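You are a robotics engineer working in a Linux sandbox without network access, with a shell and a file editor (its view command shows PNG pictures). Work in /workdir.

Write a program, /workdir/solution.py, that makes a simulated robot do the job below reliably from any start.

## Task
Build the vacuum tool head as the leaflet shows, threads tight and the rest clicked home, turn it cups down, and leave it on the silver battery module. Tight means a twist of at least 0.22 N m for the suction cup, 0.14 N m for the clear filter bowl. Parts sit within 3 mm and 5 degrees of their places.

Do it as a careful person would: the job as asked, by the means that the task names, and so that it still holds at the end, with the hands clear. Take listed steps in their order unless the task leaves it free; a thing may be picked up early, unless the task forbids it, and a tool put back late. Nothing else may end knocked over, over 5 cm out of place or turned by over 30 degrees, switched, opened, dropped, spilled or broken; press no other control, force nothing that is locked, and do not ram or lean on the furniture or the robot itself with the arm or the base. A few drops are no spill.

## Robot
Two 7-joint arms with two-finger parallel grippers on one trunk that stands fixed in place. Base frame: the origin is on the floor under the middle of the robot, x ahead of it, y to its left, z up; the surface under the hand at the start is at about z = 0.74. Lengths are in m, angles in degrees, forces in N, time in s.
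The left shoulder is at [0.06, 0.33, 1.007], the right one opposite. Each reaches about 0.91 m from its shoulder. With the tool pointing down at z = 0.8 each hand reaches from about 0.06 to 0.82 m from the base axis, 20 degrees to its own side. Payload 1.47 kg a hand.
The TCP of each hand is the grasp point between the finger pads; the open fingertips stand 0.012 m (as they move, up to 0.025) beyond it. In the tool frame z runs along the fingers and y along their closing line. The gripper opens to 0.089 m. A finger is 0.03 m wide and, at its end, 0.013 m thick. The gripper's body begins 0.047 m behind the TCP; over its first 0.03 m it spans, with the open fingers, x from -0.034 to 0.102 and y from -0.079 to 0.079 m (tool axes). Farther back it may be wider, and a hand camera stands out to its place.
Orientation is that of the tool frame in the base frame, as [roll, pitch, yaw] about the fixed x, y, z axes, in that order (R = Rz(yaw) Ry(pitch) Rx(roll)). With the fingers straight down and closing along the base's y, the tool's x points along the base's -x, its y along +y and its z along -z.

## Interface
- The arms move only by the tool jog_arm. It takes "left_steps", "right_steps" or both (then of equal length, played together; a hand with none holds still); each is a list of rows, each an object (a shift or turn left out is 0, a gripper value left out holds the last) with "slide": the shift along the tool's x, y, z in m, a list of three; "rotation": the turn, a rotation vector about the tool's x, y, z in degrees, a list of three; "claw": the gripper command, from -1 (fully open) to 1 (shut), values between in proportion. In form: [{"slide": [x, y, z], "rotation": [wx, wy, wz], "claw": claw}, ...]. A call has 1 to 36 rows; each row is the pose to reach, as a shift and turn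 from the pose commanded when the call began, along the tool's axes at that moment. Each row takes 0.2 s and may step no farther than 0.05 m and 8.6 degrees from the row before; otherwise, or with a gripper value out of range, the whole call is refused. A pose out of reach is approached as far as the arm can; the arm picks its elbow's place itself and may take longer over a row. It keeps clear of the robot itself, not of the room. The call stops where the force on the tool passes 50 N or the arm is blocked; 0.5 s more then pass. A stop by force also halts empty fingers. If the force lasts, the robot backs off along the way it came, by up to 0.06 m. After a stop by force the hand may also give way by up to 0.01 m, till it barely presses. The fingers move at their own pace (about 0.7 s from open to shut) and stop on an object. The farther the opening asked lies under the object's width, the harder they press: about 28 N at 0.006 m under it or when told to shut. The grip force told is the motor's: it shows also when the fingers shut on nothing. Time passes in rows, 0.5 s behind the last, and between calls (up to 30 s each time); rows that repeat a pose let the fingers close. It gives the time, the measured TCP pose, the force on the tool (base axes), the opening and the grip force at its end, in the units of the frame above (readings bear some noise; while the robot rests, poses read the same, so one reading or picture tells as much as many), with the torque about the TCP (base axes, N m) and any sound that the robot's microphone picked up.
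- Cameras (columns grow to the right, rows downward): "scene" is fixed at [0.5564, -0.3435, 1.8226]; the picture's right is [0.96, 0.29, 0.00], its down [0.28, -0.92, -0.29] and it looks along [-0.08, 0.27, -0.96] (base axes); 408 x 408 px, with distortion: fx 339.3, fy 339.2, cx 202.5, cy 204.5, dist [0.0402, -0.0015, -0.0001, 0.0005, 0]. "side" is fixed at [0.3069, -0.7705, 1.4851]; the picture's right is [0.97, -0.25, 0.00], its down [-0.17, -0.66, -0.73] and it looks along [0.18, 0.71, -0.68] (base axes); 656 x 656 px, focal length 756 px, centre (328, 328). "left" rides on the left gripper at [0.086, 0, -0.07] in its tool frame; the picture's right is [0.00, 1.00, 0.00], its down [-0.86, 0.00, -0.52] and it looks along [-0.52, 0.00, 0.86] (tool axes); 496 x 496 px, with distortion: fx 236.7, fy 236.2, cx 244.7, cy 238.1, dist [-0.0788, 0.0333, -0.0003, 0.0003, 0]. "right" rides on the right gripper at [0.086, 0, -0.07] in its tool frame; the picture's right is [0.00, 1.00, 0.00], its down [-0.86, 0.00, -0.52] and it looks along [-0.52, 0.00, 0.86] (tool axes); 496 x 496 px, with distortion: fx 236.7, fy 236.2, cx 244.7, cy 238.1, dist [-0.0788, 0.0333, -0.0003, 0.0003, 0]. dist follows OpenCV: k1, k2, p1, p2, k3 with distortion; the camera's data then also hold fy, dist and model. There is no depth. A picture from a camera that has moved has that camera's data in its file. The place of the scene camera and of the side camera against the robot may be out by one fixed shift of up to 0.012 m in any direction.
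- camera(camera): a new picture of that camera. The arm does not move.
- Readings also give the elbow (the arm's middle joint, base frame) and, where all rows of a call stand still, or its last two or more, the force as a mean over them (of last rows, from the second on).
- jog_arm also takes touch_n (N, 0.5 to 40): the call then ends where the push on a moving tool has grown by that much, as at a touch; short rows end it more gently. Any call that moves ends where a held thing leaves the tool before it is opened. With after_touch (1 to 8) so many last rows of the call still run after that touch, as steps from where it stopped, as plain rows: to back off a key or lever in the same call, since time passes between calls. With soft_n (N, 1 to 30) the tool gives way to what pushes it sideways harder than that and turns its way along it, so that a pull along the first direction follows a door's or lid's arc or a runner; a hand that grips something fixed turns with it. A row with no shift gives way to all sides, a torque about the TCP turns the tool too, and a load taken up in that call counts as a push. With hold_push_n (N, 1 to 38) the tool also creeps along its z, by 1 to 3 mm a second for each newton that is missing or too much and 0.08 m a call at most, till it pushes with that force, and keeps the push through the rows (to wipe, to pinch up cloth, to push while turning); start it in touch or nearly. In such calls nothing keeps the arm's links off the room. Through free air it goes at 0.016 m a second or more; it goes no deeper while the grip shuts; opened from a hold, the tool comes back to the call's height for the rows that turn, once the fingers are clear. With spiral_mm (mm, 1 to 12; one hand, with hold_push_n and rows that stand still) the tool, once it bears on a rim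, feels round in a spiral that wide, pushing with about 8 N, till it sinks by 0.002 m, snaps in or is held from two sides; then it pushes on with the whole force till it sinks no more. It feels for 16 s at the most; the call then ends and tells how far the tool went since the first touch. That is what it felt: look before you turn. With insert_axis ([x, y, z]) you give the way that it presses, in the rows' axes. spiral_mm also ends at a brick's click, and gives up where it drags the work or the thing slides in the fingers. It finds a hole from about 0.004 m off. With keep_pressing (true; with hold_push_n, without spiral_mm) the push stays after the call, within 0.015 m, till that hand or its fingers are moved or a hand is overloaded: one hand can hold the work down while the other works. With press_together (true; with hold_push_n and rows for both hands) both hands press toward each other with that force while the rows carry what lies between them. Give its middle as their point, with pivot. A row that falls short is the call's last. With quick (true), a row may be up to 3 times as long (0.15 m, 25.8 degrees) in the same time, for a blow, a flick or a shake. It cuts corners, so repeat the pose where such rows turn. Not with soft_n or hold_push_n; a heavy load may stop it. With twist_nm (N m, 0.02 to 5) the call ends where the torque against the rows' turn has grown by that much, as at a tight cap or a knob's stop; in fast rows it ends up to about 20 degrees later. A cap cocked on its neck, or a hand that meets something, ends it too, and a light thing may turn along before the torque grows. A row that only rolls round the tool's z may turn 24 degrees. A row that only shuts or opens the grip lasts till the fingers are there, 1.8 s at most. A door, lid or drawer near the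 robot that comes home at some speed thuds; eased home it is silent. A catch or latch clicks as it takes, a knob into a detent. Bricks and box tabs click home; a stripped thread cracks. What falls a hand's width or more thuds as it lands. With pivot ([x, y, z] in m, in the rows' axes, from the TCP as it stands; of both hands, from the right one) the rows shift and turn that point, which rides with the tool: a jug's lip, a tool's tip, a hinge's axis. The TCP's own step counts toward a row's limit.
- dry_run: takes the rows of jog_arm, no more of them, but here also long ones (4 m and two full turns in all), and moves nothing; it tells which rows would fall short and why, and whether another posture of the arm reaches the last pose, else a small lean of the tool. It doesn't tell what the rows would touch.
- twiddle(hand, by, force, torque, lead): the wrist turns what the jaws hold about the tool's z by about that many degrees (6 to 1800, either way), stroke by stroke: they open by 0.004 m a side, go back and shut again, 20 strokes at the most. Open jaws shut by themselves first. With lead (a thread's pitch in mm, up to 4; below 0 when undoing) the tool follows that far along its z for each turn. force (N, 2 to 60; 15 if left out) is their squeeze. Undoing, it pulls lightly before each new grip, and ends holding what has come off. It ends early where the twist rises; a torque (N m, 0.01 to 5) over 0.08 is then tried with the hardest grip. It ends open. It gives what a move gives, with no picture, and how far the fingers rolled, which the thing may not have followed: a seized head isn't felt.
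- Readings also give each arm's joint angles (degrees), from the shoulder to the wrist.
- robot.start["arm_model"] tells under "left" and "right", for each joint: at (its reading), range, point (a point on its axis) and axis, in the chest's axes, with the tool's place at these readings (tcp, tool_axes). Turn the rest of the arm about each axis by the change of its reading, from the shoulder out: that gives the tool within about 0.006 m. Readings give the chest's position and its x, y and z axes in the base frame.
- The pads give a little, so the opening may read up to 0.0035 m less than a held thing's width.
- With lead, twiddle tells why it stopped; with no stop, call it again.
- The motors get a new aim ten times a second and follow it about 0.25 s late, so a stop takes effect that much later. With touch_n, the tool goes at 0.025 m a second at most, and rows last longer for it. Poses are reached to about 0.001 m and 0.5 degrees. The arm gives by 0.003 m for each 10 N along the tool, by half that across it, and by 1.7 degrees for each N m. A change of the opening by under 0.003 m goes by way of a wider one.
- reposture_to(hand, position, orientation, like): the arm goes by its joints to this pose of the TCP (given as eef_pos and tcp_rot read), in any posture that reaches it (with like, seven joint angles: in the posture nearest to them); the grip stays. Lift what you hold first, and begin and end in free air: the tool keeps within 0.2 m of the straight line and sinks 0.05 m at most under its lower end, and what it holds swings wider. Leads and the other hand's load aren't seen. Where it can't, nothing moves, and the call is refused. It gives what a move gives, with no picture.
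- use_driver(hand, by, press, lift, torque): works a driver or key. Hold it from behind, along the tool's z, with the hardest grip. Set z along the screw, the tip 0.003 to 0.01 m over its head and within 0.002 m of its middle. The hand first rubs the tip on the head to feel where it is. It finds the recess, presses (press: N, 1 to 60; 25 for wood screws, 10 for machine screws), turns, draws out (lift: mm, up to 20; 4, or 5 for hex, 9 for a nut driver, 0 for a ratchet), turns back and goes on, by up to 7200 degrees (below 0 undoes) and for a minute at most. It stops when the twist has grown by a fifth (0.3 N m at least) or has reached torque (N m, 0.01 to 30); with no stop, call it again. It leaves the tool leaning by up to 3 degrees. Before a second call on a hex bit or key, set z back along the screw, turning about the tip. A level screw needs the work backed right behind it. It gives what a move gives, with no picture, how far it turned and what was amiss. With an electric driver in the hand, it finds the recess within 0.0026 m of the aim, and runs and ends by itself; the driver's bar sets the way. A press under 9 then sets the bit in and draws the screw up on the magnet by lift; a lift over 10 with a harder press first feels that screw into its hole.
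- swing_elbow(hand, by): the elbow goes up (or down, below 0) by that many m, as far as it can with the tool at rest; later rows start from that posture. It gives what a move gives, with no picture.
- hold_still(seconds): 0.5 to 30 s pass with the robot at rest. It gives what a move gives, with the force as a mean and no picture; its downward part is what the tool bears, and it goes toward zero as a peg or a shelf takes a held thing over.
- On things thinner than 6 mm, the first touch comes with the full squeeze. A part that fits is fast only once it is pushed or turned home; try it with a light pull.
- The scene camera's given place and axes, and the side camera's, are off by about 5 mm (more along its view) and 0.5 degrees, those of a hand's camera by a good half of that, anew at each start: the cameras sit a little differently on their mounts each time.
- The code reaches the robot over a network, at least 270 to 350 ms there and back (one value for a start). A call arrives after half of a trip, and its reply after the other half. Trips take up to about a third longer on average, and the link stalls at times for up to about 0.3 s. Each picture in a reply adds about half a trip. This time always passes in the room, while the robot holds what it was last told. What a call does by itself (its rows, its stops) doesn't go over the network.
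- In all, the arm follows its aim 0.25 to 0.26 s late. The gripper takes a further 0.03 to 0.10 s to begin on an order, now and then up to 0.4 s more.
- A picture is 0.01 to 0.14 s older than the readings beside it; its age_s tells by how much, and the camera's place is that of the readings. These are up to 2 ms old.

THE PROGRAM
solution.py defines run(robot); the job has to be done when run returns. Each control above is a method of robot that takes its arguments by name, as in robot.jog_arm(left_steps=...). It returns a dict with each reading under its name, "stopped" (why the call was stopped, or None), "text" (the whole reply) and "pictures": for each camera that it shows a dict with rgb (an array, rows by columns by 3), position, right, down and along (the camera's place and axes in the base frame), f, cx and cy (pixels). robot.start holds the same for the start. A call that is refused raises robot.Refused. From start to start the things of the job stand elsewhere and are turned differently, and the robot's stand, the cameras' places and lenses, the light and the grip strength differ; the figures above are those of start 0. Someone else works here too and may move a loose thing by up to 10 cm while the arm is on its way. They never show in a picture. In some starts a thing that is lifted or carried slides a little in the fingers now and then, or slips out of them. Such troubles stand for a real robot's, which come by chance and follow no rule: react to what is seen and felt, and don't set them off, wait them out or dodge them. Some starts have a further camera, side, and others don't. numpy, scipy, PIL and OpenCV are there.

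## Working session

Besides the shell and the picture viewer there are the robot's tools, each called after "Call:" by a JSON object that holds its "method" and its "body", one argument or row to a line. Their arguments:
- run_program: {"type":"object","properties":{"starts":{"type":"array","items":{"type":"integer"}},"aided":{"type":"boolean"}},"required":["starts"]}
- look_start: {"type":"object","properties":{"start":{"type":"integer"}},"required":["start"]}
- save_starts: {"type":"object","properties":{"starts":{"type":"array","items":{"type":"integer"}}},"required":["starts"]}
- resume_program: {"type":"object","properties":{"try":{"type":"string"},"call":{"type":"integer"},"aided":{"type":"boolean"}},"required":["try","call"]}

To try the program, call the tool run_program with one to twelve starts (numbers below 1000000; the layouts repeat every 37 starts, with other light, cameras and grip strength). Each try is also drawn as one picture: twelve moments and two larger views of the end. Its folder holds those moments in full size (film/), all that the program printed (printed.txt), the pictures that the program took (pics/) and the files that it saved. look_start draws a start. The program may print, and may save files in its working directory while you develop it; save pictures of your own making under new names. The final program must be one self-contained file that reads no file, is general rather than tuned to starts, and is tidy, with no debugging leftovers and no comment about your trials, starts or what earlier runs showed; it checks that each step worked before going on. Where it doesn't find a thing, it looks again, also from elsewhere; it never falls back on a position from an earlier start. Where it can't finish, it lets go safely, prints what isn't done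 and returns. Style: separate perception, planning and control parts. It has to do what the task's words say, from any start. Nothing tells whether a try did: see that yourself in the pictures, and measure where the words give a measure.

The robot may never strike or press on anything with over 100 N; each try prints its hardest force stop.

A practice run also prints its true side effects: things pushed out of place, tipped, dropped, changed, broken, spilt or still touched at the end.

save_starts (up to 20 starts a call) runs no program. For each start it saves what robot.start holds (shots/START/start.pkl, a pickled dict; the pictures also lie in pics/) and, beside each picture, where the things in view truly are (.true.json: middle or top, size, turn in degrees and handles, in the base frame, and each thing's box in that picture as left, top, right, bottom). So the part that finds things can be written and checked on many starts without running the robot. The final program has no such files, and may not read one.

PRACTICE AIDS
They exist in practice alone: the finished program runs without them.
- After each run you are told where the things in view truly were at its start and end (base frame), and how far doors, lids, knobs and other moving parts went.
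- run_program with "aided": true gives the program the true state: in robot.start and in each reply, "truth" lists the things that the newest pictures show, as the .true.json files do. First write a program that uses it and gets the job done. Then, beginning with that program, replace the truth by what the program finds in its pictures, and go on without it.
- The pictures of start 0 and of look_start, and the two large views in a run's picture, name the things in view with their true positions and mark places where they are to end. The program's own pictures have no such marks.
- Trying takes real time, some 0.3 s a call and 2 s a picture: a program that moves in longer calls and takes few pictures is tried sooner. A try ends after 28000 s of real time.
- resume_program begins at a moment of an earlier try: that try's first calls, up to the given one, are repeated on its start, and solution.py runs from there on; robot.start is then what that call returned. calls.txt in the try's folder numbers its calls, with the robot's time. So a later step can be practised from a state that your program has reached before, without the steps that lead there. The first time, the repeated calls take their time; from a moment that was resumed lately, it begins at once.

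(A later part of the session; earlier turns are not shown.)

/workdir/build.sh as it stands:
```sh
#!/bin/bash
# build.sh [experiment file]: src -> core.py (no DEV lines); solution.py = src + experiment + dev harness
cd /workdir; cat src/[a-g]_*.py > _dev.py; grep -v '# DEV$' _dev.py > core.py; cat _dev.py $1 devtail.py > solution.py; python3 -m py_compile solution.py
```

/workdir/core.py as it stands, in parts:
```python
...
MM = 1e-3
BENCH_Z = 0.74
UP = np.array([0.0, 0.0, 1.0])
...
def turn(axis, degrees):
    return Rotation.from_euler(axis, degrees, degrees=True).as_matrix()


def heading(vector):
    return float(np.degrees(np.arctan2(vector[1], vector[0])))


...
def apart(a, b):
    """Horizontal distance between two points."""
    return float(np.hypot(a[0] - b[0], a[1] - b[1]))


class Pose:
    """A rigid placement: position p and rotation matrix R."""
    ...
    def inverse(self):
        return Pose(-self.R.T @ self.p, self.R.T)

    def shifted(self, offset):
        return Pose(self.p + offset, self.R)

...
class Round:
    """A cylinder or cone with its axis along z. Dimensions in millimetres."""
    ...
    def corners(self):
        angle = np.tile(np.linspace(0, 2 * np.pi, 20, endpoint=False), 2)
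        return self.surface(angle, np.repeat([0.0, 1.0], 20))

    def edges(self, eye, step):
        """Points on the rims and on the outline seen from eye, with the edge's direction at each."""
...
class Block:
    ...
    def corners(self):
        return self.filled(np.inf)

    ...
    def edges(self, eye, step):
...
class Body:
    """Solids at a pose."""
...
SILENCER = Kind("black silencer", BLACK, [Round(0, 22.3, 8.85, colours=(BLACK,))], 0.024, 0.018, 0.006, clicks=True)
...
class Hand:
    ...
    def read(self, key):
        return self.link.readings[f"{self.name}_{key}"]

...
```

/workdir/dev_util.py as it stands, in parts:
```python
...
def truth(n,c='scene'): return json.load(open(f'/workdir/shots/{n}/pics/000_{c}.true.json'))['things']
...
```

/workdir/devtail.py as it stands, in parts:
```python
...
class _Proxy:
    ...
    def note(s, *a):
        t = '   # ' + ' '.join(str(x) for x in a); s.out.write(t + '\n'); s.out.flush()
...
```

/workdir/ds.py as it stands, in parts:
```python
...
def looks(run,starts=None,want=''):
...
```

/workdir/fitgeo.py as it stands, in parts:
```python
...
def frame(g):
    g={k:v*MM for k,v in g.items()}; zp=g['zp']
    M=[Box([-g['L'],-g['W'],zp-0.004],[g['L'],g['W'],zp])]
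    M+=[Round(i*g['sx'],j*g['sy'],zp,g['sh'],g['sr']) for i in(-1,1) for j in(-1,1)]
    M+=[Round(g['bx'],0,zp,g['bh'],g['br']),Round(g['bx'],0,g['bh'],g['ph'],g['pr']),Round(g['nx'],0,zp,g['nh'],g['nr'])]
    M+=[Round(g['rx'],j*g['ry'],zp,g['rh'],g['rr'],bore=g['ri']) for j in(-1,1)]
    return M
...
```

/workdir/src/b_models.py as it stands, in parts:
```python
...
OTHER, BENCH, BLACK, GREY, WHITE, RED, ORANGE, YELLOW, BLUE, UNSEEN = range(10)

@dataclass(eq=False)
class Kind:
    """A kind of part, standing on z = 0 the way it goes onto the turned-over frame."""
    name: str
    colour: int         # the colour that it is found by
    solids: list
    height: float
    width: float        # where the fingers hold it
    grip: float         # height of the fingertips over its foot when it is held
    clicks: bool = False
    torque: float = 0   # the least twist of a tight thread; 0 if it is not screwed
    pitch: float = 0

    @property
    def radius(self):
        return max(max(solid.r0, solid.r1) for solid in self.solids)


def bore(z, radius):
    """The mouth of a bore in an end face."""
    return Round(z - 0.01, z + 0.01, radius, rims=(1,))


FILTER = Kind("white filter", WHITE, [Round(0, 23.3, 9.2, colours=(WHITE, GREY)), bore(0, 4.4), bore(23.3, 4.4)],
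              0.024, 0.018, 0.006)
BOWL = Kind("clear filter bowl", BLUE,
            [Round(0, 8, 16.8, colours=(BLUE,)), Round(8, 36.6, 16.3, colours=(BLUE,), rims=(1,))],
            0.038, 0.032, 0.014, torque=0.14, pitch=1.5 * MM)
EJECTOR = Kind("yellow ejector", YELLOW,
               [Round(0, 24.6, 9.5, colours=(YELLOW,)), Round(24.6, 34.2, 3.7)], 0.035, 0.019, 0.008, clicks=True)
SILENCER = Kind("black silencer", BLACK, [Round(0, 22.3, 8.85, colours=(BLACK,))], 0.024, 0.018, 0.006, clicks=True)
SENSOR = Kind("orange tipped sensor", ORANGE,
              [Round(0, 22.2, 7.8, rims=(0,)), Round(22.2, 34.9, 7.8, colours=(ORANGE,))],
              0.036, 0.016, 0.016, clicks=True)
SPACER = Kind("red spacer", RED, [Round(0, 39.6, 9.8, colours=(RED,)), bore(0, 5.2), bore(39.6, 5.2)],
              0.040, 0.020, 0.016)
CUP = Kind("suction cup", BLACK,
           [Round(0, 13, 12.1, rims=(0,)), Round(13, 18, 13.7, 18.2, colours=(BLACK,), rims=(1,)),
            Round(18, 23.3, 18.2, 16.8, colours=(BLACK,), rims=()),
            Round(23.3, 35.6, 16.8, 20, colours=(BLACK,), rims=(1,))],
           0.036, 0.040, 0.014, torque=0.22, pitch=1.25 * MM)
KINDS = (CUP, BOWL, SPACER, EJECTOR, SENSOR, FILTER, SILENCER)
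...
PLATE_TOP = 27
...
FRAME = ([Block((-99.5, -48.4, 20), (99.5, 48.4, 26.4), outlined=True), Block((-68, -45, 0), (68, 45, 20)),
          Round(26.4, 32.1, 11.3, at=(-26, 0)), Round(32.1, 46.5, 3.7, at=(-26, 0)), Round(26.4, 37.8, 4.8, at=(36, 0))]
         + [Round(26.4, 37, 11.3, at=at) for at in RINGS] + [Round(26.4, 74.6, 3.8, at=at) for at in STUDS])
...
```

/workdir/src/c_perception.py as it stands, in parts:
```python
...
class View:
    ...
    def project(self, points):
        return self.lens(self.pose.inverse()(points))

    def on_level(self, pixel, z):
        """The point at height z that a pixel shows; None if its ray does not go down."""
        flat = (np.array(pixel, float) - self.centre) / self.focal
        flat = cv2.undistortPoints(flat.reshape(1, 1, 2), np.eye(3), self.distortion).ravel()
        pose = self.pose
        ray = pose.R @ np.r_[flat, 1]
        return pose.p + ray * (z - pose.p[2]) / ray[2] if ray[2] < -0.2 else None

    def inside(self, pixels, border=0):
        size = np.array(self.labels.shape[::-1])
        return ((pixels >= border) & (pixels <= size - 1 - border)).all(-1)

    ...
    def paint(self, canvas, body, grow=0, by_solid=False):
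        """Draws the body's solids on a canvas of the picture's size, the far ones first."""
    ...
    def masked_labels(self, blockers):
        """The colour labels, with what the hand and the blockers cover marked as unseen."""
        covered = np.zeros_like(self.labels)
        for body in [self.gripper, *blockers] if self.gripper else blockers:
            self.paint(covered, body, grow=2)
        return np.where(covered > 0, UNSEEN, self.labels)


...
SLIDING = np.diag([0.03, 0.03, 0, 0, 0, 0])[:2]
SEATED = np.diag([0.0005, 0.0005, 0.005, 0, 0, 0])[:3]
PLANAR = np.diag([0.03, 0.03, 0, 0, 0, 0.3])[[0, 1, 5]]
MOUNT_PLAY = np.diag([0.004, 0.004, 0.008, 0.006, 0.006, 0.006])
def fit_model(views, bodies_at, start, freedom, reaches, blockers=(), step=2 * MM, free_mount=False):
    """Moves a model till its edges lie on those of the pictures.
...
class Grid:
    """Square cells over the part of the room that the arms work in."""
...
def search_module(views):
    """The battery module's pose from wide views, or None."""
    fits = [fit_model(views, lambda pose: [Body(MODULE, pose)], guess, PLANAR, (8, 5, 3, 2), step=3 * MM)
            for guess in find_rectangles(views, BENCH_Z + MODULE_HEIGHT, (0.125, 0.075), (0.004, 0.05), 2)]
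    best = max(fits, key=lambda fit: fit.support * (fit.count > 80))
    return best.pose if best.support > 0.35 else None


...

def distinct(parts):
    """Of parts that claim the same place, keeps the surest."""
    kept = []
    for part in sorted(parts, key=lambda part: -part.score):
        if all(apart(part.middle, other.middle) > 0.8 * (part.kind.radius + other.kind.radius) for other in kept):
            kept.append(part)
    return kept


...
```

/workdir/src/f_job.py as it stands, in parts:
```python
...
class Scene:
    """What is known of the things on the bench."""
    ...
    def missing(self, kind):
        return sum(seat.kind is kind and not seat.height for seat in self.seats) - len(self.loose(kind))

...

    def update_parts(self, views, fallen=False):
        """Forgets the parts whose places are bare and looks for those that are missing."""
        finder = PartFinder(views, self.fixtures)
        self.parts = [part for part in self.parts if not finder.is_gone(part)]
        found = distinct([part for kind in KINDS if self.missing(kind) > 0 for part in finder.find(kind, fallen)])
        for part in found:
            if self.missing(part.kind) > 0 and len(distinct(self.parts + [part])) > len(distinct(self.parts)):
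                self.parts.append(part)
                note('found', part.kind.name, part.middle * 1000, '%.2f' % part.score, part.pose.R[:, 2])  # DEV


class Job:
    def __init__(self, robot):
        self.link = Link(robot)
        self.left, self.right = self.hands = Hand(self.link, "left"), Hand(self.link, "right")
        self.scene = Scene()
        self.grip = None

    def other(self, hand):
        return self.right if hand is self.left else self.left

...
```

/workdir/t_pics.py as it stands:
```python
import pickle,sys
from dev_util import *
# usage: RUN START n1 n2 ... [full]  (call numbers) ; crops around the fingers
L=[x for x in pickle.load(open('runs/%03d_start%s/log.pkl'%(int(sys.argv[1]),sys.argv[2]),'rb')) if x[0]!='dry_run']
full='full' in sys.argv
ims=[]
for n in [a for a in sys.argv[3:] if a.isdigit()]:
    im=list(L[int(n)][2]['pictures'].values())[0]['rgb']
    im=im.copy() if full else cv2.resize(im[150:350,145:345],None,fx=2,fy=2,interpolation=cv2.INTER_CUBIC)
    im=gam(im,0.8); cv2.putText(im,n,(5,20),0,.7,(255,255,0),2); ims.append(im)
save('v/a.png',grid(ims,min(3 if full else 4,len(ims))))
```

```bash
cd /workdir && python3 - <<'E'
import re
p='src/b_models.py'; s=open(p).read()
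s=s.replace('''    pitch: float = 0

    @property
    def radius(self):
        return max(max(solid.r0, solid.r1) for solid in self.solids)
''','''    pitch: float = 0
    leans: tuple = (90, 180)    # how far from upright it can come to rest when it has fallen

    @property
    def radius(self):
        return max(max(solid.r0, solid.r1) for solid in self.solids)
''')
s=s.replace('''              0.024, 0.018, 0.006)
BOWL''','''              0.024, 0.018, 0.006, leans=(90,))
BOWL''')
s=s.replace('''[Round(0, 8, 16.8, colours=(BLUE,)), Round(8, 36.6, 16.3, colours=(BLUE,), rims=(1,))],''','''[Round(0, 8, 16.8, colours=(BLUE,)), Round(8, 36.6, 16.3, colours=(BLUE,), rims=(1,)), bore(0, 13)],''')
s=s.replace('''Round(24.6, 34.2, 3.7)], 0.035, 0.019, 0.008, clicks=True)''','''Round(24.6, 34.2, 3.7)],
               0.035, 0.019, 0.008, clicks=True, leans=(90,))''')
s=s.replace('''[Round(0, 22.3, 8.85, colours=(BLACK,))], 0.024, 0.018, 0.006, clicks=True)''','''[Round(0, 22.3, 8.85, colours=(BLACK,)), bore(0, 4.4)],
                0.024, 0.018, 0.006, clicks=True)''')
s=s.replace('''              0.040, 0.020, 0.016)''','''              0.040, 0.020, 0.016, leans=(90,))''')
s=s.replace('''[Round(0, 13, 12.1, rims=(0,)), Round''','''[Round(0, 13, 12.1, colours=(YELLOW, ORANGE, BLACK, OTHER), rims=(0,)), bore(0, 4.4),
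            Round''') if False else s
s=s.replace('''torque=0.22, pitch=1.25 * MM)''','''torque=0.22, pitch=1.25 * MM, leans=(73, 83, 180))''')
open(p,'w').write(s)

p='src/c_perception.py'; s=open(p).read()
a=s.index('@dataclass(eq=False)\nclass Part:'); b=s.index('def distinct(parts)')
s=s[:a]+'''@dataclass(eq=False)
class Part:
    kind: Kind
    pose: Pose
    score: float = 1.0      # how well its colours and edges agree with the pictures
    evidence: float = 0.0   # edge points that the pictures bear out, less those that they do not

    @property
    def body(self):
        return Body(self.kind.solids, self.pose)

    @property
    def middle(self):
        return self.pose(UP * self.kind.height / 2)

    @property
    def lowest(self):
        return min(self.pose(solid.corners())[:, 2].min() for solid in self.kind.solids)

    @property
    def upright(self):
        return self.pose.R[2, 2] > 0.95

    @property
    def ground(self):
        """The level that it rests on, and that level's colours."""
        return PLATE_GROUND if self.lowest > BENCH_Z + 0.018 else BENCH_GROUND


BENCH_GROUND = BENCH_Z, (BENCH,)
PLATE_GROUND = BENCH_Z + PLATE_TOP * MM, (GREY, WHITE, BENCH)


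def resting(kind, place, lean, yaw):
    """A part resting with its middle over the place, its axis leaning from upright toward the yaw."""
    part = Part(kind, Pose(place, turn("z", yaw) @ turn("y", lean)))
    return Part(kind, part.pose.shifted(place - np.r_[part.middle[:2], part.lowest]))


def colour_match(view, labels, part, ground_colours):
    """How well the part's colours and outline agree with the labels; None if it is mostly unseen."""
    if not view.inside(view.project(part.middle), 3):
        return None
    drawn = view.paint(np.zeros_like(labels), part.body, by_solid=True)
    left, top, width, height = cv2.boundingRect(drawn)
    pad = 3 + max(width, height) // 5
    window = np.s_[max(top - pad, 0):top + height + pad, max(left - pad, 0):left + width + pad]
    drawn, labels = drawn[window], labels[window]
    depth = cv2.distanceTransform((drawn > 0).astype(np.uint8), cv2.DIST_L2, 3)
    beyond = cv2.distanceTransform((drawn == 0).astype(np.uint8), cv2.DIST_L2, 3)
    seen = labels != UNSEEN
    coloured, right = np.zeros_like(seen), np.zeros_like(seen)
    for index, solid in enumerate(part.kind.solids):
        if solid.colours:
            coloured |= (drawn == index + 1) & (depth > 1.5)
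            right |= (drawn == index + 1) & np.isin(labels, solid.colours)
    around = (beyond > 1) & (beyond < pad) & seen
    if (coloured & seen).sum() < max(6, 0.6 * coloured.sum()) or around.sum() < 10:
        return None
    spill = np.mean(labels[around] == part.kind.colour)
    ground = np.mean(np.isin(labels[around], ground_colours))
    return right[coloured & seen].mean() * max(1 - 1.5 * spill, 0) * min(1, 0.3 + 2 * ground)


class PartFinder:
    """Finds loose parts on one level in a set of views, leaving out what the blockers cover."""

    def __init__(self, views, blockers, ground=BENCH_GROUND):
        self.views, self.blockers = views, blockers
        self.level, self.ground_colours = ground
        self.labels = [view.masked_labels(blockers) for view in views]

    def score(self, part):
        matches = [colour_match(view, labels, part, self.ground_colours) for view, labels in zip(self.views, self.labels)]
        matches = sorted((match for match in matches if match is not None), reverse=True)
        if not matches:
            return 0.0
        return float(np.mean(matches[:max(2, len(matches) - 1)])) * (0.9 if len(matches) == 1 < len(self.views) else 1)

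    def is_gone(self, part):
        """Whether some view shows bare bench where the part should be."""
        for view, labels in zip(self.views, self.labels):
            if view.inside(view.project(part.middle), 10):
                if np.mean(labels[view.paint(np.zeros_like(labels), part.body) > 0] == BENCH) > 0.7:
                    return True
        return False

    def refine(self, part, freedom=None):
        if freedom is None:
            freedom = SLIDING if abs(part.pose.R[2, 2]) > 0.95 else PLANAR
        views = [view for view in self.views if view.inside(view.project(part.middle), 3)]
        if not views:
            return Part(part.kind, part.pose, 0.0)
        to_middle = Pose(UP * part.kind.height / 2)
        fit = fit_model(views, lambda pose: [Body(part.kind.solids, pose @ to_middle.inverse())], part.pose @ to_middle,
                        freedom, (4, 2.5, 1.5), self.blockers, step=1.5 * MM)
        fitted = Part(part.kind, fit.pose @ to_middle.inverse(), evidence=fit.count * (2 * fit.support - 1))
        fitted.score = self.score(fitted) * min(1, 0.2 + fit.support)
        return fitted

    def pinpoint(self, part):
        """The part's exact place, if it is within about a centimetre of where it is thought to be."""
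        offsets = [np.array([x, y, 0]) * 0.004 for x, y in product(range(-2, 3), repeat=2) if abs(x * y) < 4]
        return likeliest([self.refine(Part(part.kind, part.pose.shifted(offset))) for offset in offsets])

    def patches(self, kind):
        """The views and centre pixels of the patches that have the kind's colour and about its size."""
        for view, labels in zip(self.views, self.labels):
            mask = cv2.morphologyEx((labels == kind.colour).astype(np.uint8), cv2.MORPH_OPEN, np.ones((2, 2)))
            _, _, stats, centres = cv2.connectedComponentsWithStats(mask)
            for area, centre in zip(stats[1:, cv2.CC_STAT_AREA], centres[1:]):
                place = view.on_level(centre, self.level + kind.height / 2)
                if place is None or (place[:2] < Grid.LOW).any() or (place[:2] > Grid.HIGH).any():
                    continue
                disc = np.pi * (kind.radius * view.focal[0] / np.linalg.norm(place - view.pose.p)) ** 2
                if 0.35 * disc < area < 10 * disc:
                    yield view, centre, place

    def guesses(self, kind, view, pixel, lean):
        """The likelier ways for a part to rest at that lean with its colour at the pixel."""
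        coloured = [solid for solid in kind.solids if kind.colour in solid.colours]
        middle, top = (coloured[0].z0 + coloured[-1].z1) / 2, coloured[-1].z1
        guesses = []
        for yaw, height in product(range(0, 360, 20), [middle]) if lean % 180 else product([0], [middle, top]):
            pose = resting(kind, UP * self.level, lean, yaw).pose
            patch = pose(UP * height)
            guess = Part(kind, pose.shifted(view.on_level(pixel, patch[2]) - patch))
            guess.score = self.score(guess)
            guesses.append(guess)
        best = max(guesses, key=lambda guess: guess.score)
        return [guess for guess in guesses if guess.score > max(0.2, 0.75 * best.score)]

    def find(self, kind, leans, where=None, least=0.55):
        """The parts of the kind that rest at one of the leans, in places that pass the test where."""
        found = []
        for view, pixel, place in self.patches(kind):
            if where and not where(place) or any(apart(place, part.middle) < 0.008 for part in found):
                continue
            fitted = [self.refine(guess) for lean in leans for guess in self.guesses(kind, view, pixel, lean)]
            if fitted and likeliest(fitted).score > least:
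                found.append(likeliest(fitted))
        return distinct(found)


def likeliest(parts):
    """Of readings of one thing that agree about equally well, the one that explains the most edges."""
    best = max(part.score for part in parts)
    return max((part for part in parts if part.score >= 0.88 * best), key=lambda part: part.evidence)


'''+s[b:]
s=s.replace('''def distinct(parts):
    """Of parts that claim the same place, keeps the surest."""
    kept = []
    for part in sorted(parts, key=lambda part: -part.score):
        if all(apart(part.middle, other.middle) > 0.8 * (part.kind.radius + other.kind.radius) for other in kept):
            kept.append(part)
    return kept
''','''def overlap(part, other):
    return apart(part.middle, other.middle) < 0.8 * (part.kind.radius + other.kind.radius)


def distinct(parts):
    """Of parts that claim the same place, keeps the likeliest; the surest come first."""
    kept = []
    while parts:
        surest = max(parts, key=lambda part: part.score)
        kept.append(likeliest([part for part in parts if overlap(part, surest)]))
        parts = [part for part in parts if not overlap(part, surest)]
    return kept
''')
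s=s.replace('''PLANAR = np.diag''','''TUMBLING = np.diag([0.03, 0.03, 0.005, 0.2, 0.2, 0.3])
PLANAR = np.diag''')
open(p,'w').write(s)

p='src/f_job.py'; s=open(p).read()
a=s.index('    def update_parts'); b=s.index('class Job')
s=s[:a]+'''    def finder(self, views, ground=BENCH_GROUND):
        """A finder for parts on the bench, or for those on the frame's plate."""
        blockers = self.fixtures
        if ground is PLATE_GROUND:
            blockers[0] = Body(FRAME[2:], self.frame)
        return PartFinder(views, blockers, ground)

    def over_plate(self, place):
        return (np.abs(self.frame.inverse()(place)) < FRAME[0].high + 0.005)[:2].all()

    def add_parts(self, found):
        for part in distinct(found):
            if self.missing(part.kind) > 0 and not any(overlap(part, other) for other in self.parts):
                self.parts.append(part)
                note('found', part.kind.name, part.middle * 1000, '%.2f' % part.score, part.pose.R[:, 2])  # DEV

    def update_parts(self, views, fallen=False):
        """Forgets the parts whose places are bare and looks for those that are missing."""
        finder = self.finder(views)
        self.parts = [part for part in self.parts if not finder.is_gone(part)]
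        self.add_parts([part for kind in KINDS if self.missing(kind) > 0
                        for part in finder.find(kind, (0, *kind.leans) if fallen else (0,))])
        if fallen:
            finder = self.finder(views, PLATE_GROUND)
            self.add_parts([part for kind in KINDS if self.missing(kind) > 0
                            for part in finder.find(kind, (0, *kind.leans), self.over_plate)])


'''+s[b:]
open(p,'w').write(s)
E
cat > t_fall.py <<'E'
from ds import *
import sys,time,core
from multiprocessing import Pool
def things(T):
    out=[]
    for t in T:
        k=[k for k in KINDS if k.name==t['name']]
        if k: out.append((k[0],np.array(t['centre']),t.get('tilt',0),t['yaw']))
    return out
def one(a):
    run,st,fallen=a
    K=list(looks(run,[st],'wide_views')); K=K[-5:] if fallen else K[:5]
    T={}
    for k in K:
        for t in k['truth']: T[(t['name'],tuple(np.round(t.get('centre',t.get('top')),2)))]=t
    T=list(T.values())
    sc=Scene(); V=[k['view'] for k in K]
    fr=[t for t in T if 'frame' in t['name']][0]
    sc.frame=fit_model(V,sc.assembly_at,Pose((*fr['centre'][:2],0.74),turn('z',fr['yaw'])),PLANAR,(4,3,2,1.5)).pose
    sc.module=search_module(V); t0=time.time()
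    sc.update_parts(V,fallen or 'f' in sys.argv); out=['== %d/%d %.0fs'%(run,st,time.time()-t0)]; used=[]; sco=[]
    for kind,c,tilt,yaw in things(T):
        m=[p for p in sc.parts if apart(p.middle,c)<0.02]
        if not m: out.append('  MISSED %s %s %s'%(kind.name,c,tilt)); continue
        p=min(m,key=lambda p:apart(p.middle,c)); used.append(p); lean=np.degrees(np.arccos(p.pose.R[2,2])); sco.append(p.score)
        if tilt or p.kind is not kind or lean>1 or apart(p.middle,c)>0.003 or p.score<0.7:
            out.append('  %s%s tilt %s lean %.0f head %.0f err %s score %.2f ev %.0f'%(kind.name,'' if p.kind is kind else ' AS '+p.kind.name,tilt,lean,heading(p.pose.R[:,2]),(p.middle-c)*1000,p.score,p.evidence))
    out+=['  FALSE %s %s %.2f'%(p.kind.name,p.middle,p.score) for p in sc.parts if p not in used]
    return '\n'.join(out)
if __name__=='__main__':
    if sys.argv[1]=='drop': A=[(21,s,True) for s in (1,3,4,7,8,12)]
    else: A=[(int(d[5:8]),int(d.split('start')[-1]),False) for r in sys.argv[1].split(',') for d in sorted(glob.glob('runs/%03d_*'%int(r)))]
    with Pool(2) as P:
        for o in P.imap(one,A): print(o,flush=True)
E
./build.sh; for d in runs/02[01]*; do ls $d/mounts.pkl 2>/dev/null; done | wc -l; export OMP_NUM_THREADS=1 OPENBLAS_NUM_THREADS=1; time python3 t_fall.py drop
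```

```text
11
== 21/1 183s
  red spacer tilt 90 lean 90 head -96 err [ 0.31 -0.01 -0.2 ] score 0.90 ev 133
  white filter tilt 90 lean 90 head -90 err [-0.44  0.45  0.2 ] score 1.00 ev 185
  suction cup tilt 83 lean 83 head 97 err [-0.34 -0.44  1.06] score 0.91 ev 561
  clear filter bowl tilt 90 lean 90 head 142 err [-0.95 -0.06  0.8 ] score 0.90 ev 442
  yellow ejector tilt 90 lean 90 head 135 err [-0.56 -0.54  0.5 ] score 0.91 ev 187
  black silencer tilt 90 lean 90 head 91 err [-1.05  0.77 -0.15] score 0.86 ev 141
  orange tipped sensor tilt 90 lean 90 head 179 err [-0.4  -0.01 -0.2 ] score 0.85 ev 174
== 21/3 194s
  red spacer tilt 90 lean 90 head -155 err [-0.23 -0.5  -0.2 ] score 1.00 ev 366
  suction cup tilt 73 lean 73 head 130 err [ 0.79 -0.3   0.4 ] score 0.89 ev 191
  suction cup tilt 180 lean 180 head 0 err [ 0.14  0.18 -0.4 ] score 0.85 ev 613
  clear filter bowl AS red spacer tilt 90 lean 0 head 0 err [-16.65   4.23 744.01] score 0.81 ev 439
  yellow ejector tilt 39 lean 90 head 165 err [ 0.16  1.85 -9.5 ] score 0.56 ev 32
  orange tipped sensor tilt 90 lean 90 head -59 err [ 0.39  0.08 -0.2 ] score 0.91 ev 219
== 21/4 212s
  red spacer tilt 0 lean 0 head 0 err [-1.24  0.86  0.01] score 0.62 ev 133
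  red spacer tilt 90 lean 90 head 57 err [-0.51 -0.04 -0.2 ] score 0.99 ev 477
  suction cup tilt 180 lean 180 head 0 err [-0.39  0.75 -0.4 ] score 0.99 ev 595
  suction cup tilt 83 lean 83 head -68 err [-0.72  0.    1.06] score 0.93 ev 230
  clear filter bowl tilt 180 lean 180 head 0 err [-1.27  1.25 -1.4 ] score 0.97 ev 314
  yellow ejector tilt 90 lean 90 head -100 err [-0.22 -0.37  0.5 ] score 0.99 ev 224
  black silencer tilt 90 lean 90 head -117 err [-0.53 -0.05 -0.15] score 0.89 ev 139
  orange tipped sensor tilt 90 lean 90 head 18 err [-0.55  3.53 -0.2 ] score 0.83 ev 73
== 21/7 163s
  red spacer tilt 90 lean 90 head -19 err [ 0.67  0.01 -0.2 ] score 0.90 ev 205
  white filter tilt 90 lean 90 head 49 err [-0.45  0.28  0.2 ] score 0.95 ev 305
  suction cup tilt 83 lean 83 head -145 err [-0.31 -1.27  1.06] score 0.82 ev 115
  suction cup tilt 83 lean 83 head -135 err [-0.19 -0.45  1.06] score 0.90 ev 173
  MISSED clear filter bowl [0.19 0.06 0.06] 90
  yellow ejector tilt 58 lean 90 head -98 err [-2.38 -0.98 -7.5 ] score 0.77 ev 91
  black silencer tilt 180 lean 180 head 0 err [-0.78 -0.93 -1.7 ] score 0.99 ev 229
  orange tipped sensor tilt 90 lean 90 head -84 err [-0.49 -0.3  -0.2 ] score 0.91 ev 211
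Still running in the background as job /tmp/bash_jobs.1000/a5abec63092f (pid 4319).
```

```bash
cd /workdir && sleep 150; cat /tmp/bash_jobs.1000/a5abec63092f/stdout | tail -22; cat > prof.py <<'E'
from t_fall import *
import cProfile,pstats
K=list(looks(21,[3],'wide_views'))[-5:]; V=[k['view'] for k in K]
fr=[t for k in K for t in k['truth'] if 'frame' in t['name']][0]; sc=Scene()
sc.frame=Pose((*fr['centre'][:2],0.74),turn('z',fr['yaw'])); sc.module=search_module(V)
F=sc.finder(V)
print([(k.name,len(list(F.patches(k)))) for k in KINDS])
cProfile.run('F.find(SILENCER,(0,90,180))','v/prof'); pstats.Stats('v/prof').sort_stats('cumtime').print_stats(28)
E
OMP_NUM_THREADS=1 python3 prof.py | cut -c1-150 | grep -v '^$'
```

```text
  yellow ejector tilt 58 lean 90 head -98 err [-2.38 -0.98 -7.5 ] score 0.77 ev 91
  black silencer tilt 180 lean 180 head 0 err [-0.78 -0.93 -1.7 ] score 0.99 ev 229
  orange tipped sensor tilt 90 lean 90 head -84 err [-0.49 -0.3  -0.2 ] score 0.91 ev 211
== 21/8 226s
  red spacer tilt 90 lean 90 head 13 err [ 0.77 -0.55 -0.2 ] score 0.99 ev 419
  red spacer tilt 90 lean 90 head 0 err [ 0.22 -0.92 -0.2 ] score 0.97 ev 273
  MISSED white filter [0.44 0.14 0.78] 108
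  suction cup tilt 180 lean 180 head 0 err [ 0.43 -0.54 -0.4 ] score 0.97 ev 621
  suction cup tilt 83 lean 83 head -131 err [ 0.07 -1.31  1.06] score 0.98 ev 324
  clear filter bowl tilt 180 lean 180 head 0 err [ 0.08  0.74 -1.4 ] score 0.91 ev 461
  black silencer tilt 90 lean 90 head 26 err [ 1.19 -0.36 -0.15] score 0.97 ev 232
  orange tipped sensor tilt 90 lean 90 head -123 err [-0.17 -0.3  -0.2 ] score 0.97 ev 262
== 21/12 200s
  red spacer tilt 0 lean 0 head 0 err [ 0.63 -0.4   0.01] score 0.64 ev 169
  red spacer tilt 90 lean 90 head -60 err [ 0.5  -0.41 -0.2 ] score 1.00 ev 297
  white filter tilt 90 lean 90 head -175 err [ 0.9  -0.33  0.2 ] score 1.00 ev 213
  suction cup tilt 83 lean 83 head 46 err [1.41 0.18 1.06] score 0.82 ev 247
  suction cup AS yellow ejector tilt 83 lean 0 head 0 err [-9.44 -2.98  0.5 ] score 0.56 ev 111
  MISSED suction cup [0.73 0.19 0.76] 73
  MISSED yellow ejector [ 0.45 -0.01  0.78] 90
  MISSED black silencer [0.65 0.44 0.01] 90
  orange tipped sensor tilt 90 lean 90 head 57 err [ 0.87 -0.   -0.2 ] score 0.94 ev 318
[('suction cup', 37), ('clear filter bowl', 4), ('red spacer', 18), ('yellow ejector', 14), ('orange tipped sensor', 13), ('white filter', 20), ('blac
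Mon Dec 21 12:45:34 2026    v/prof
         12374097 function calls (12373755 primitive calls) in 70.190 seconds
   Ordered by: cumulative time
   List reduced from 187 to 28 due to restriction <28>
   ncalls  tottime  percall  cumtime  percall filename:lineno(function)
        1    0.000    0.000   70.201   70.201 {built-in method builtins.exec}
        1    0.000    0.000   70.201   70.201 <string>:1(<module>)
        1    0.010    0.010   70.201   70.201 /workdir/core.py:729(find)
      496    0.039    0.000   56.550    0.114 /workdir/core.py:684(refine)
      496    0.676    0.001   51.500    0.104 /workdir/core.py:483(fit_model)
     6081    0.570    0.000   33.989    0.006 /workdir/core.py:433(visible_edges)
    24324    0.622    0.000   21.708    0.001 /workdir/core.py:187(hides)
     6081    0.583    0.000   21.021    0.003 /workdir/core.py:392(shows)
     2080    0.102    0.000   16.483    0.008 /workdir/core.py:669(score)
    10400    1.469    0.000   16.269    0.002 /workdir/core.py:636(colour_match)
    66891    7.984    0.000   14.022    0.000 /workdir/core.py:122(hides)
      216    0.055    0.000   13.581    0.063 /workdir/core.py:715(guesses)
     5937    2.233    0.000   10.516    0.002 /workdir/core.py:450(find_edges)
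    12162    1.751    0.000    8.840    0.001 /workdir/core.py:106(edges)
    70696    5.698    0.000    8.421    0.000 /workdir/core.py:366(lens)
     7550    0.461    0.000    7.896    0.001 /workdir/core.py:406(paint)
    45935    0.283    0.000    7.704    0.000 /workdir/core.py:377(project)
   584706    5.340    0.000    5.340    0.000 {method 'reduce' of 'numpy.ufunc' objects}
     6205    0.380    0.000    5.141    0.001 /workdir/core.py:497(misses)
    66891    3.095    0.000    5.113    0.000 /workdir/core.py:167(hides)
    48673    1.413    0.000    4.446    0.000 /workdir/core.py:97(surface)
     5937    0.261    0.000    4.373    0.001 {built-in method builtins.sum}
    23748    0.998    0.000    4.112    0.000 /workdir/core.py:457(<genexpr>)
    18268    0.274    0.000    3.791    0.000 /workdir/core.py:102(corners)
    17811    2.957    0.000    2.957    0.000 {remap}
```

```bash
cd /workdir
grep -E 'lift_head|hand_over|set_on_module|#' runs/020_start6/trace.txt | tail -52 | grep -vE 'stroke|frame' | cut -c1-175 | tail -40; N=$(grep -E 'camera .*(hand_over|set_on_module)' runs/020_start6/trace.txt | cut -d' ' -f1 | tr '\n' ' '); python3 t_pics.py 20 6 $N full; grep -B3 "fell short" runs/021_start1/trace.txt | cut -c1-420
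```

```text
625 r jog_arm lift_head>park>travel  t=1405 p[ 375.8 -361.3 1018.5] r[-179.7, -0.1, 16.3] F[-0.6 -0.8  0.2] T[0.01, -0.02, -0.02] o52.6 g0  
626 r jog_arm lift_head>park>travel  t=1407 p[ 330.9 -479.9 1050.6] r[179.9, 0.1, -29.9] F[-0.1  0.2  1. ] T[0.01, -0.01, 0.0] o52.6 g0  
627 l jog_arm lift_head>close_on>travel  t=1410 p[591.1 124.6 909.7] r[-179.8, 0.1, -52.4] F[-0.2  0.3  0.7] T[0.02, -0.04, 0.0] o39.9 g0  
629 l camera lift_head>close_on>look 
630 l jog_arm lift_head>close_on {'touch_n': 5} t=1417 p[591.1 125.  806.1] r[-179.8, 0.0, -52.4] F[ 0.7  0.2 -0.3] T[0.0, 0.04, -0.02] o39.9 g0  
631 l jog_arm lift_head>grasp>set_opening  t=1418 p[591.4 125.5 806.4] r[-179.8, 0.0, -52.3] F[0.5 0.4 0.1] T[0.0, -0.02, 0.02] o31.9 g28  
632 l jog_arm lift_head>carry  t=1421 p[591.4 125.3 926.1] r[-179.8, 0.0, -52.4] F[-0.5  0.1 -7.5] T[0.1, -0.19, -0.01] o31.9 g28  
633 l jog_arm hand_over>carry  t=1425 p[ 420.1   26.4 1001. ] r[179.9, 0.5, -0.1] F[-0.2 -0.6 -8. ] T[0.2, 0.0, 0.01] o31.9 g28  
634 l jog_arm hand_over>carry  t=1430 p[420.6  66.5 973.4] r[90.0, 0.1, 0.4] F[ 0.1  0.7 -7.8] T[0.2, 0.02, 0.01] o31.6 g28  
635 r jog_arm hand_over>carry  t=1435 p[ 404.  -200.4 1009.7] r[-107.9, 4.1, -5.4] F[-0.1 -0.8 -0.1] T[-0.04, -0.01, 0.01] o66.5 g0  
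636 r jog_arm hand_over>carry  t=1437 p[ 421.3 -130.6  999.2] r[-90.2, 0.1, 0.2] F[-0.2 -0.3  0.1] T[-0.05, 0.02, 0.0] o66.5 g0  
637 r camera hand_over>look 
   # head [421.28   0.24 999.99] [[0.004, 1.0, -0.007], [0.005, 0.007, 1.0], [1.0, -0.004, -0.005]]
638 r jog_arm hand_over>carry  t=1439 p[421.4 -59.6 999.1] r[-90.2, 0.1, 0.2] F[-0.7  0.6  0. ] T[-0.03, 0.03, -0.02] o66.5 g0  
639 r camera hand_over>look 
640 r jog_arm hand_over>feel_to>move {'touch_n': 3} t=1445 p[422.  -19.6 999.7] r[-90.2, 0.1, 0.2] F[-0.4  0.2  0.6] T[0.0, -0.01, 0.03] o66.5 g0  
641 r jog_arm hand_over>feel_to>move {'touch_n': 3} t=1447 p[421.9  -7.9 999. ] r[-89.9, -0.3, -0.2] F[ 1.  -0.5 -0.4] T[-0.01, -0.01, 0.02] o66.5 g0  stopped in row 9 (right 
   # touched True [-0.84  0.09 -9.24]
642 r jog_arm hand_over>move  t=1448 p[421.3 -12.5 999. ] r[-89.9, -0.3, -0.3] F[ 0.  -0.2 -0.5] T[0.0, 0.0, -0.01] o66.5 g0  
643 r jog_arm hand_over>set_opening  t=1450 p[421.4 -12.4 998.9] r[-89.9, -0.3, -0.2] F[-0.1 -0.   0. ] T[-0.01, 0.01, 0.03] o44.0 g28  
644 r camera hand_over>look 
   # flange 0.044 [-0.6, -0.3, 0.3] [2.4, 0.0, -7.4]
645 l jog_arm hand_over>set_opening  t=1452 p[421.5  68.1 973.5] r[89.9, 0.0, 0.4] F[ 0.  -0.2 -3. ] T[-0.01, -0.02, -0.06] o40.2 g0  
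646 l jog_arm hand_over>carry  t=1455 p[419.7 167.3 973.1] r[89.9, 0.1, 0.4] F[-0.7  0.3  1. ] T[-0.02, 0.01, 0.02] o40.2 g0  
647 l camera hand_over>look 
648 l jog_arm hand_over>carry  t=1460 p[420.1 287.5 974.1] r[-179.8, 0.0, 0.1] F[ 0.2  0.9 -0.3] T[0.04, 0.0, -0.03] o40.2 g0  
649 l jog_arm hand_over>park>travel  t=1463 p[ 329.8  481.3 1049.6] r[179.9, 0.1, 29.9] F[0.5 0.  0. ] T[0.0, -0.01, 0.01] o40.2 g0  
650 r jog_arm set_on_module>carry  t=1468 p[ 420.    -0.  1000.9] r[180.0, 0.0, 0.3] F[ 0.4 -0.3 -1.7] T[0.01, -0.02, 0.01] o44.0 g27  
651 r camera set_on_module>look 
652 r jog_arm set_on_module>carry  t=1474 p[ 558.5 -200.7 1003.8] r[-179.4, -0.3, 0.4] F[ 0.   0.6 -6.3] T[-0.01, 0.01, 0.0] o44.0 g28  
653 r camera set_on_module>look 
654 r hold_still set_on_module>push {'seconds': 0.8} t=1476 p[ 558.5 -200.8 1003.9] r[-179.4, -0.3, 0.4] F[-0.2 -0.1 -7.2] T[-0.01, -0.02, -0.01] o44.0 g28  
655 r jog_arm set_on_module>feel_to>move {'touch_n': 7.21} t=1481 p[ 558.6 -201.3  963.7] r[-179.4, -0.3, 0.4] F[ 0.  -0.6 -7.2] T[0.02, 0.02, 0.0] o44.0 g29  
656 r jog_arm set_on_module>feel_to>move {'touch_n': 7.21} t=1484 p[ 558.  -201.5  953.4] r[-179.8, -0.5, 0.4] F[ 0.2 -1.2 -6.7] T[-0.02, 0.0, -0.01] o44.0 g28  stopped in row
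657 r hold_still set_on_module>push {'seconds': 0.8} t=1485 p[ 558.4 -201.4  953.5] r[-179.8, -0.6, 0.4] F[ 0.1 -0.2 -7.3] T[0.0, 0.01, 0.02] o44.0 g28  
   # weight 7.21 then -7.31 [-0.16 -0.18 -0.43]
658 r jog_arm set_on_module>release>set_opening  t=1486 p[ 558.7 -201.6  953.9] r[-179.8, -0.6, 0.4] F[-0.1 -0.1 -1.5] T[0.05, -0.03, -0.01] o56.3 g0  
659 r jog_arm set_on_module>move  t=1488 p[ 558.  -201.5 1053.3] r[-179.8, -0.6, 0.4] F[ 0.6 -0.7  0.1] T[-0.02, 0.0, -0.01] o56.3 g0  
660 r camera set_on_module>look 
661 r jog_arm set_on_module>park>travel  t=1492 p[ 331.1 -481.8 1049.1] r[-179.8, 0.0, -30.1] F[-0.1 -1.2 -0.3] T[0.02, 0.02, 0.0] o56.3 g0  
   # 
   # TAKE suction cup left [642.18 272.43 740.  ] yaw -6 tilt 0 cost 0.24
107 l jog_arm drops>take>travel  t=255 p[647.7 289.9 910.4] r[179.9, 0.1, -5.7] F[-0.3 -0.7 -0.3] T[0.0, -0.01, -0.02] o56.1 g0  
   # SETBACK the left hand did not get there: it fell short
```

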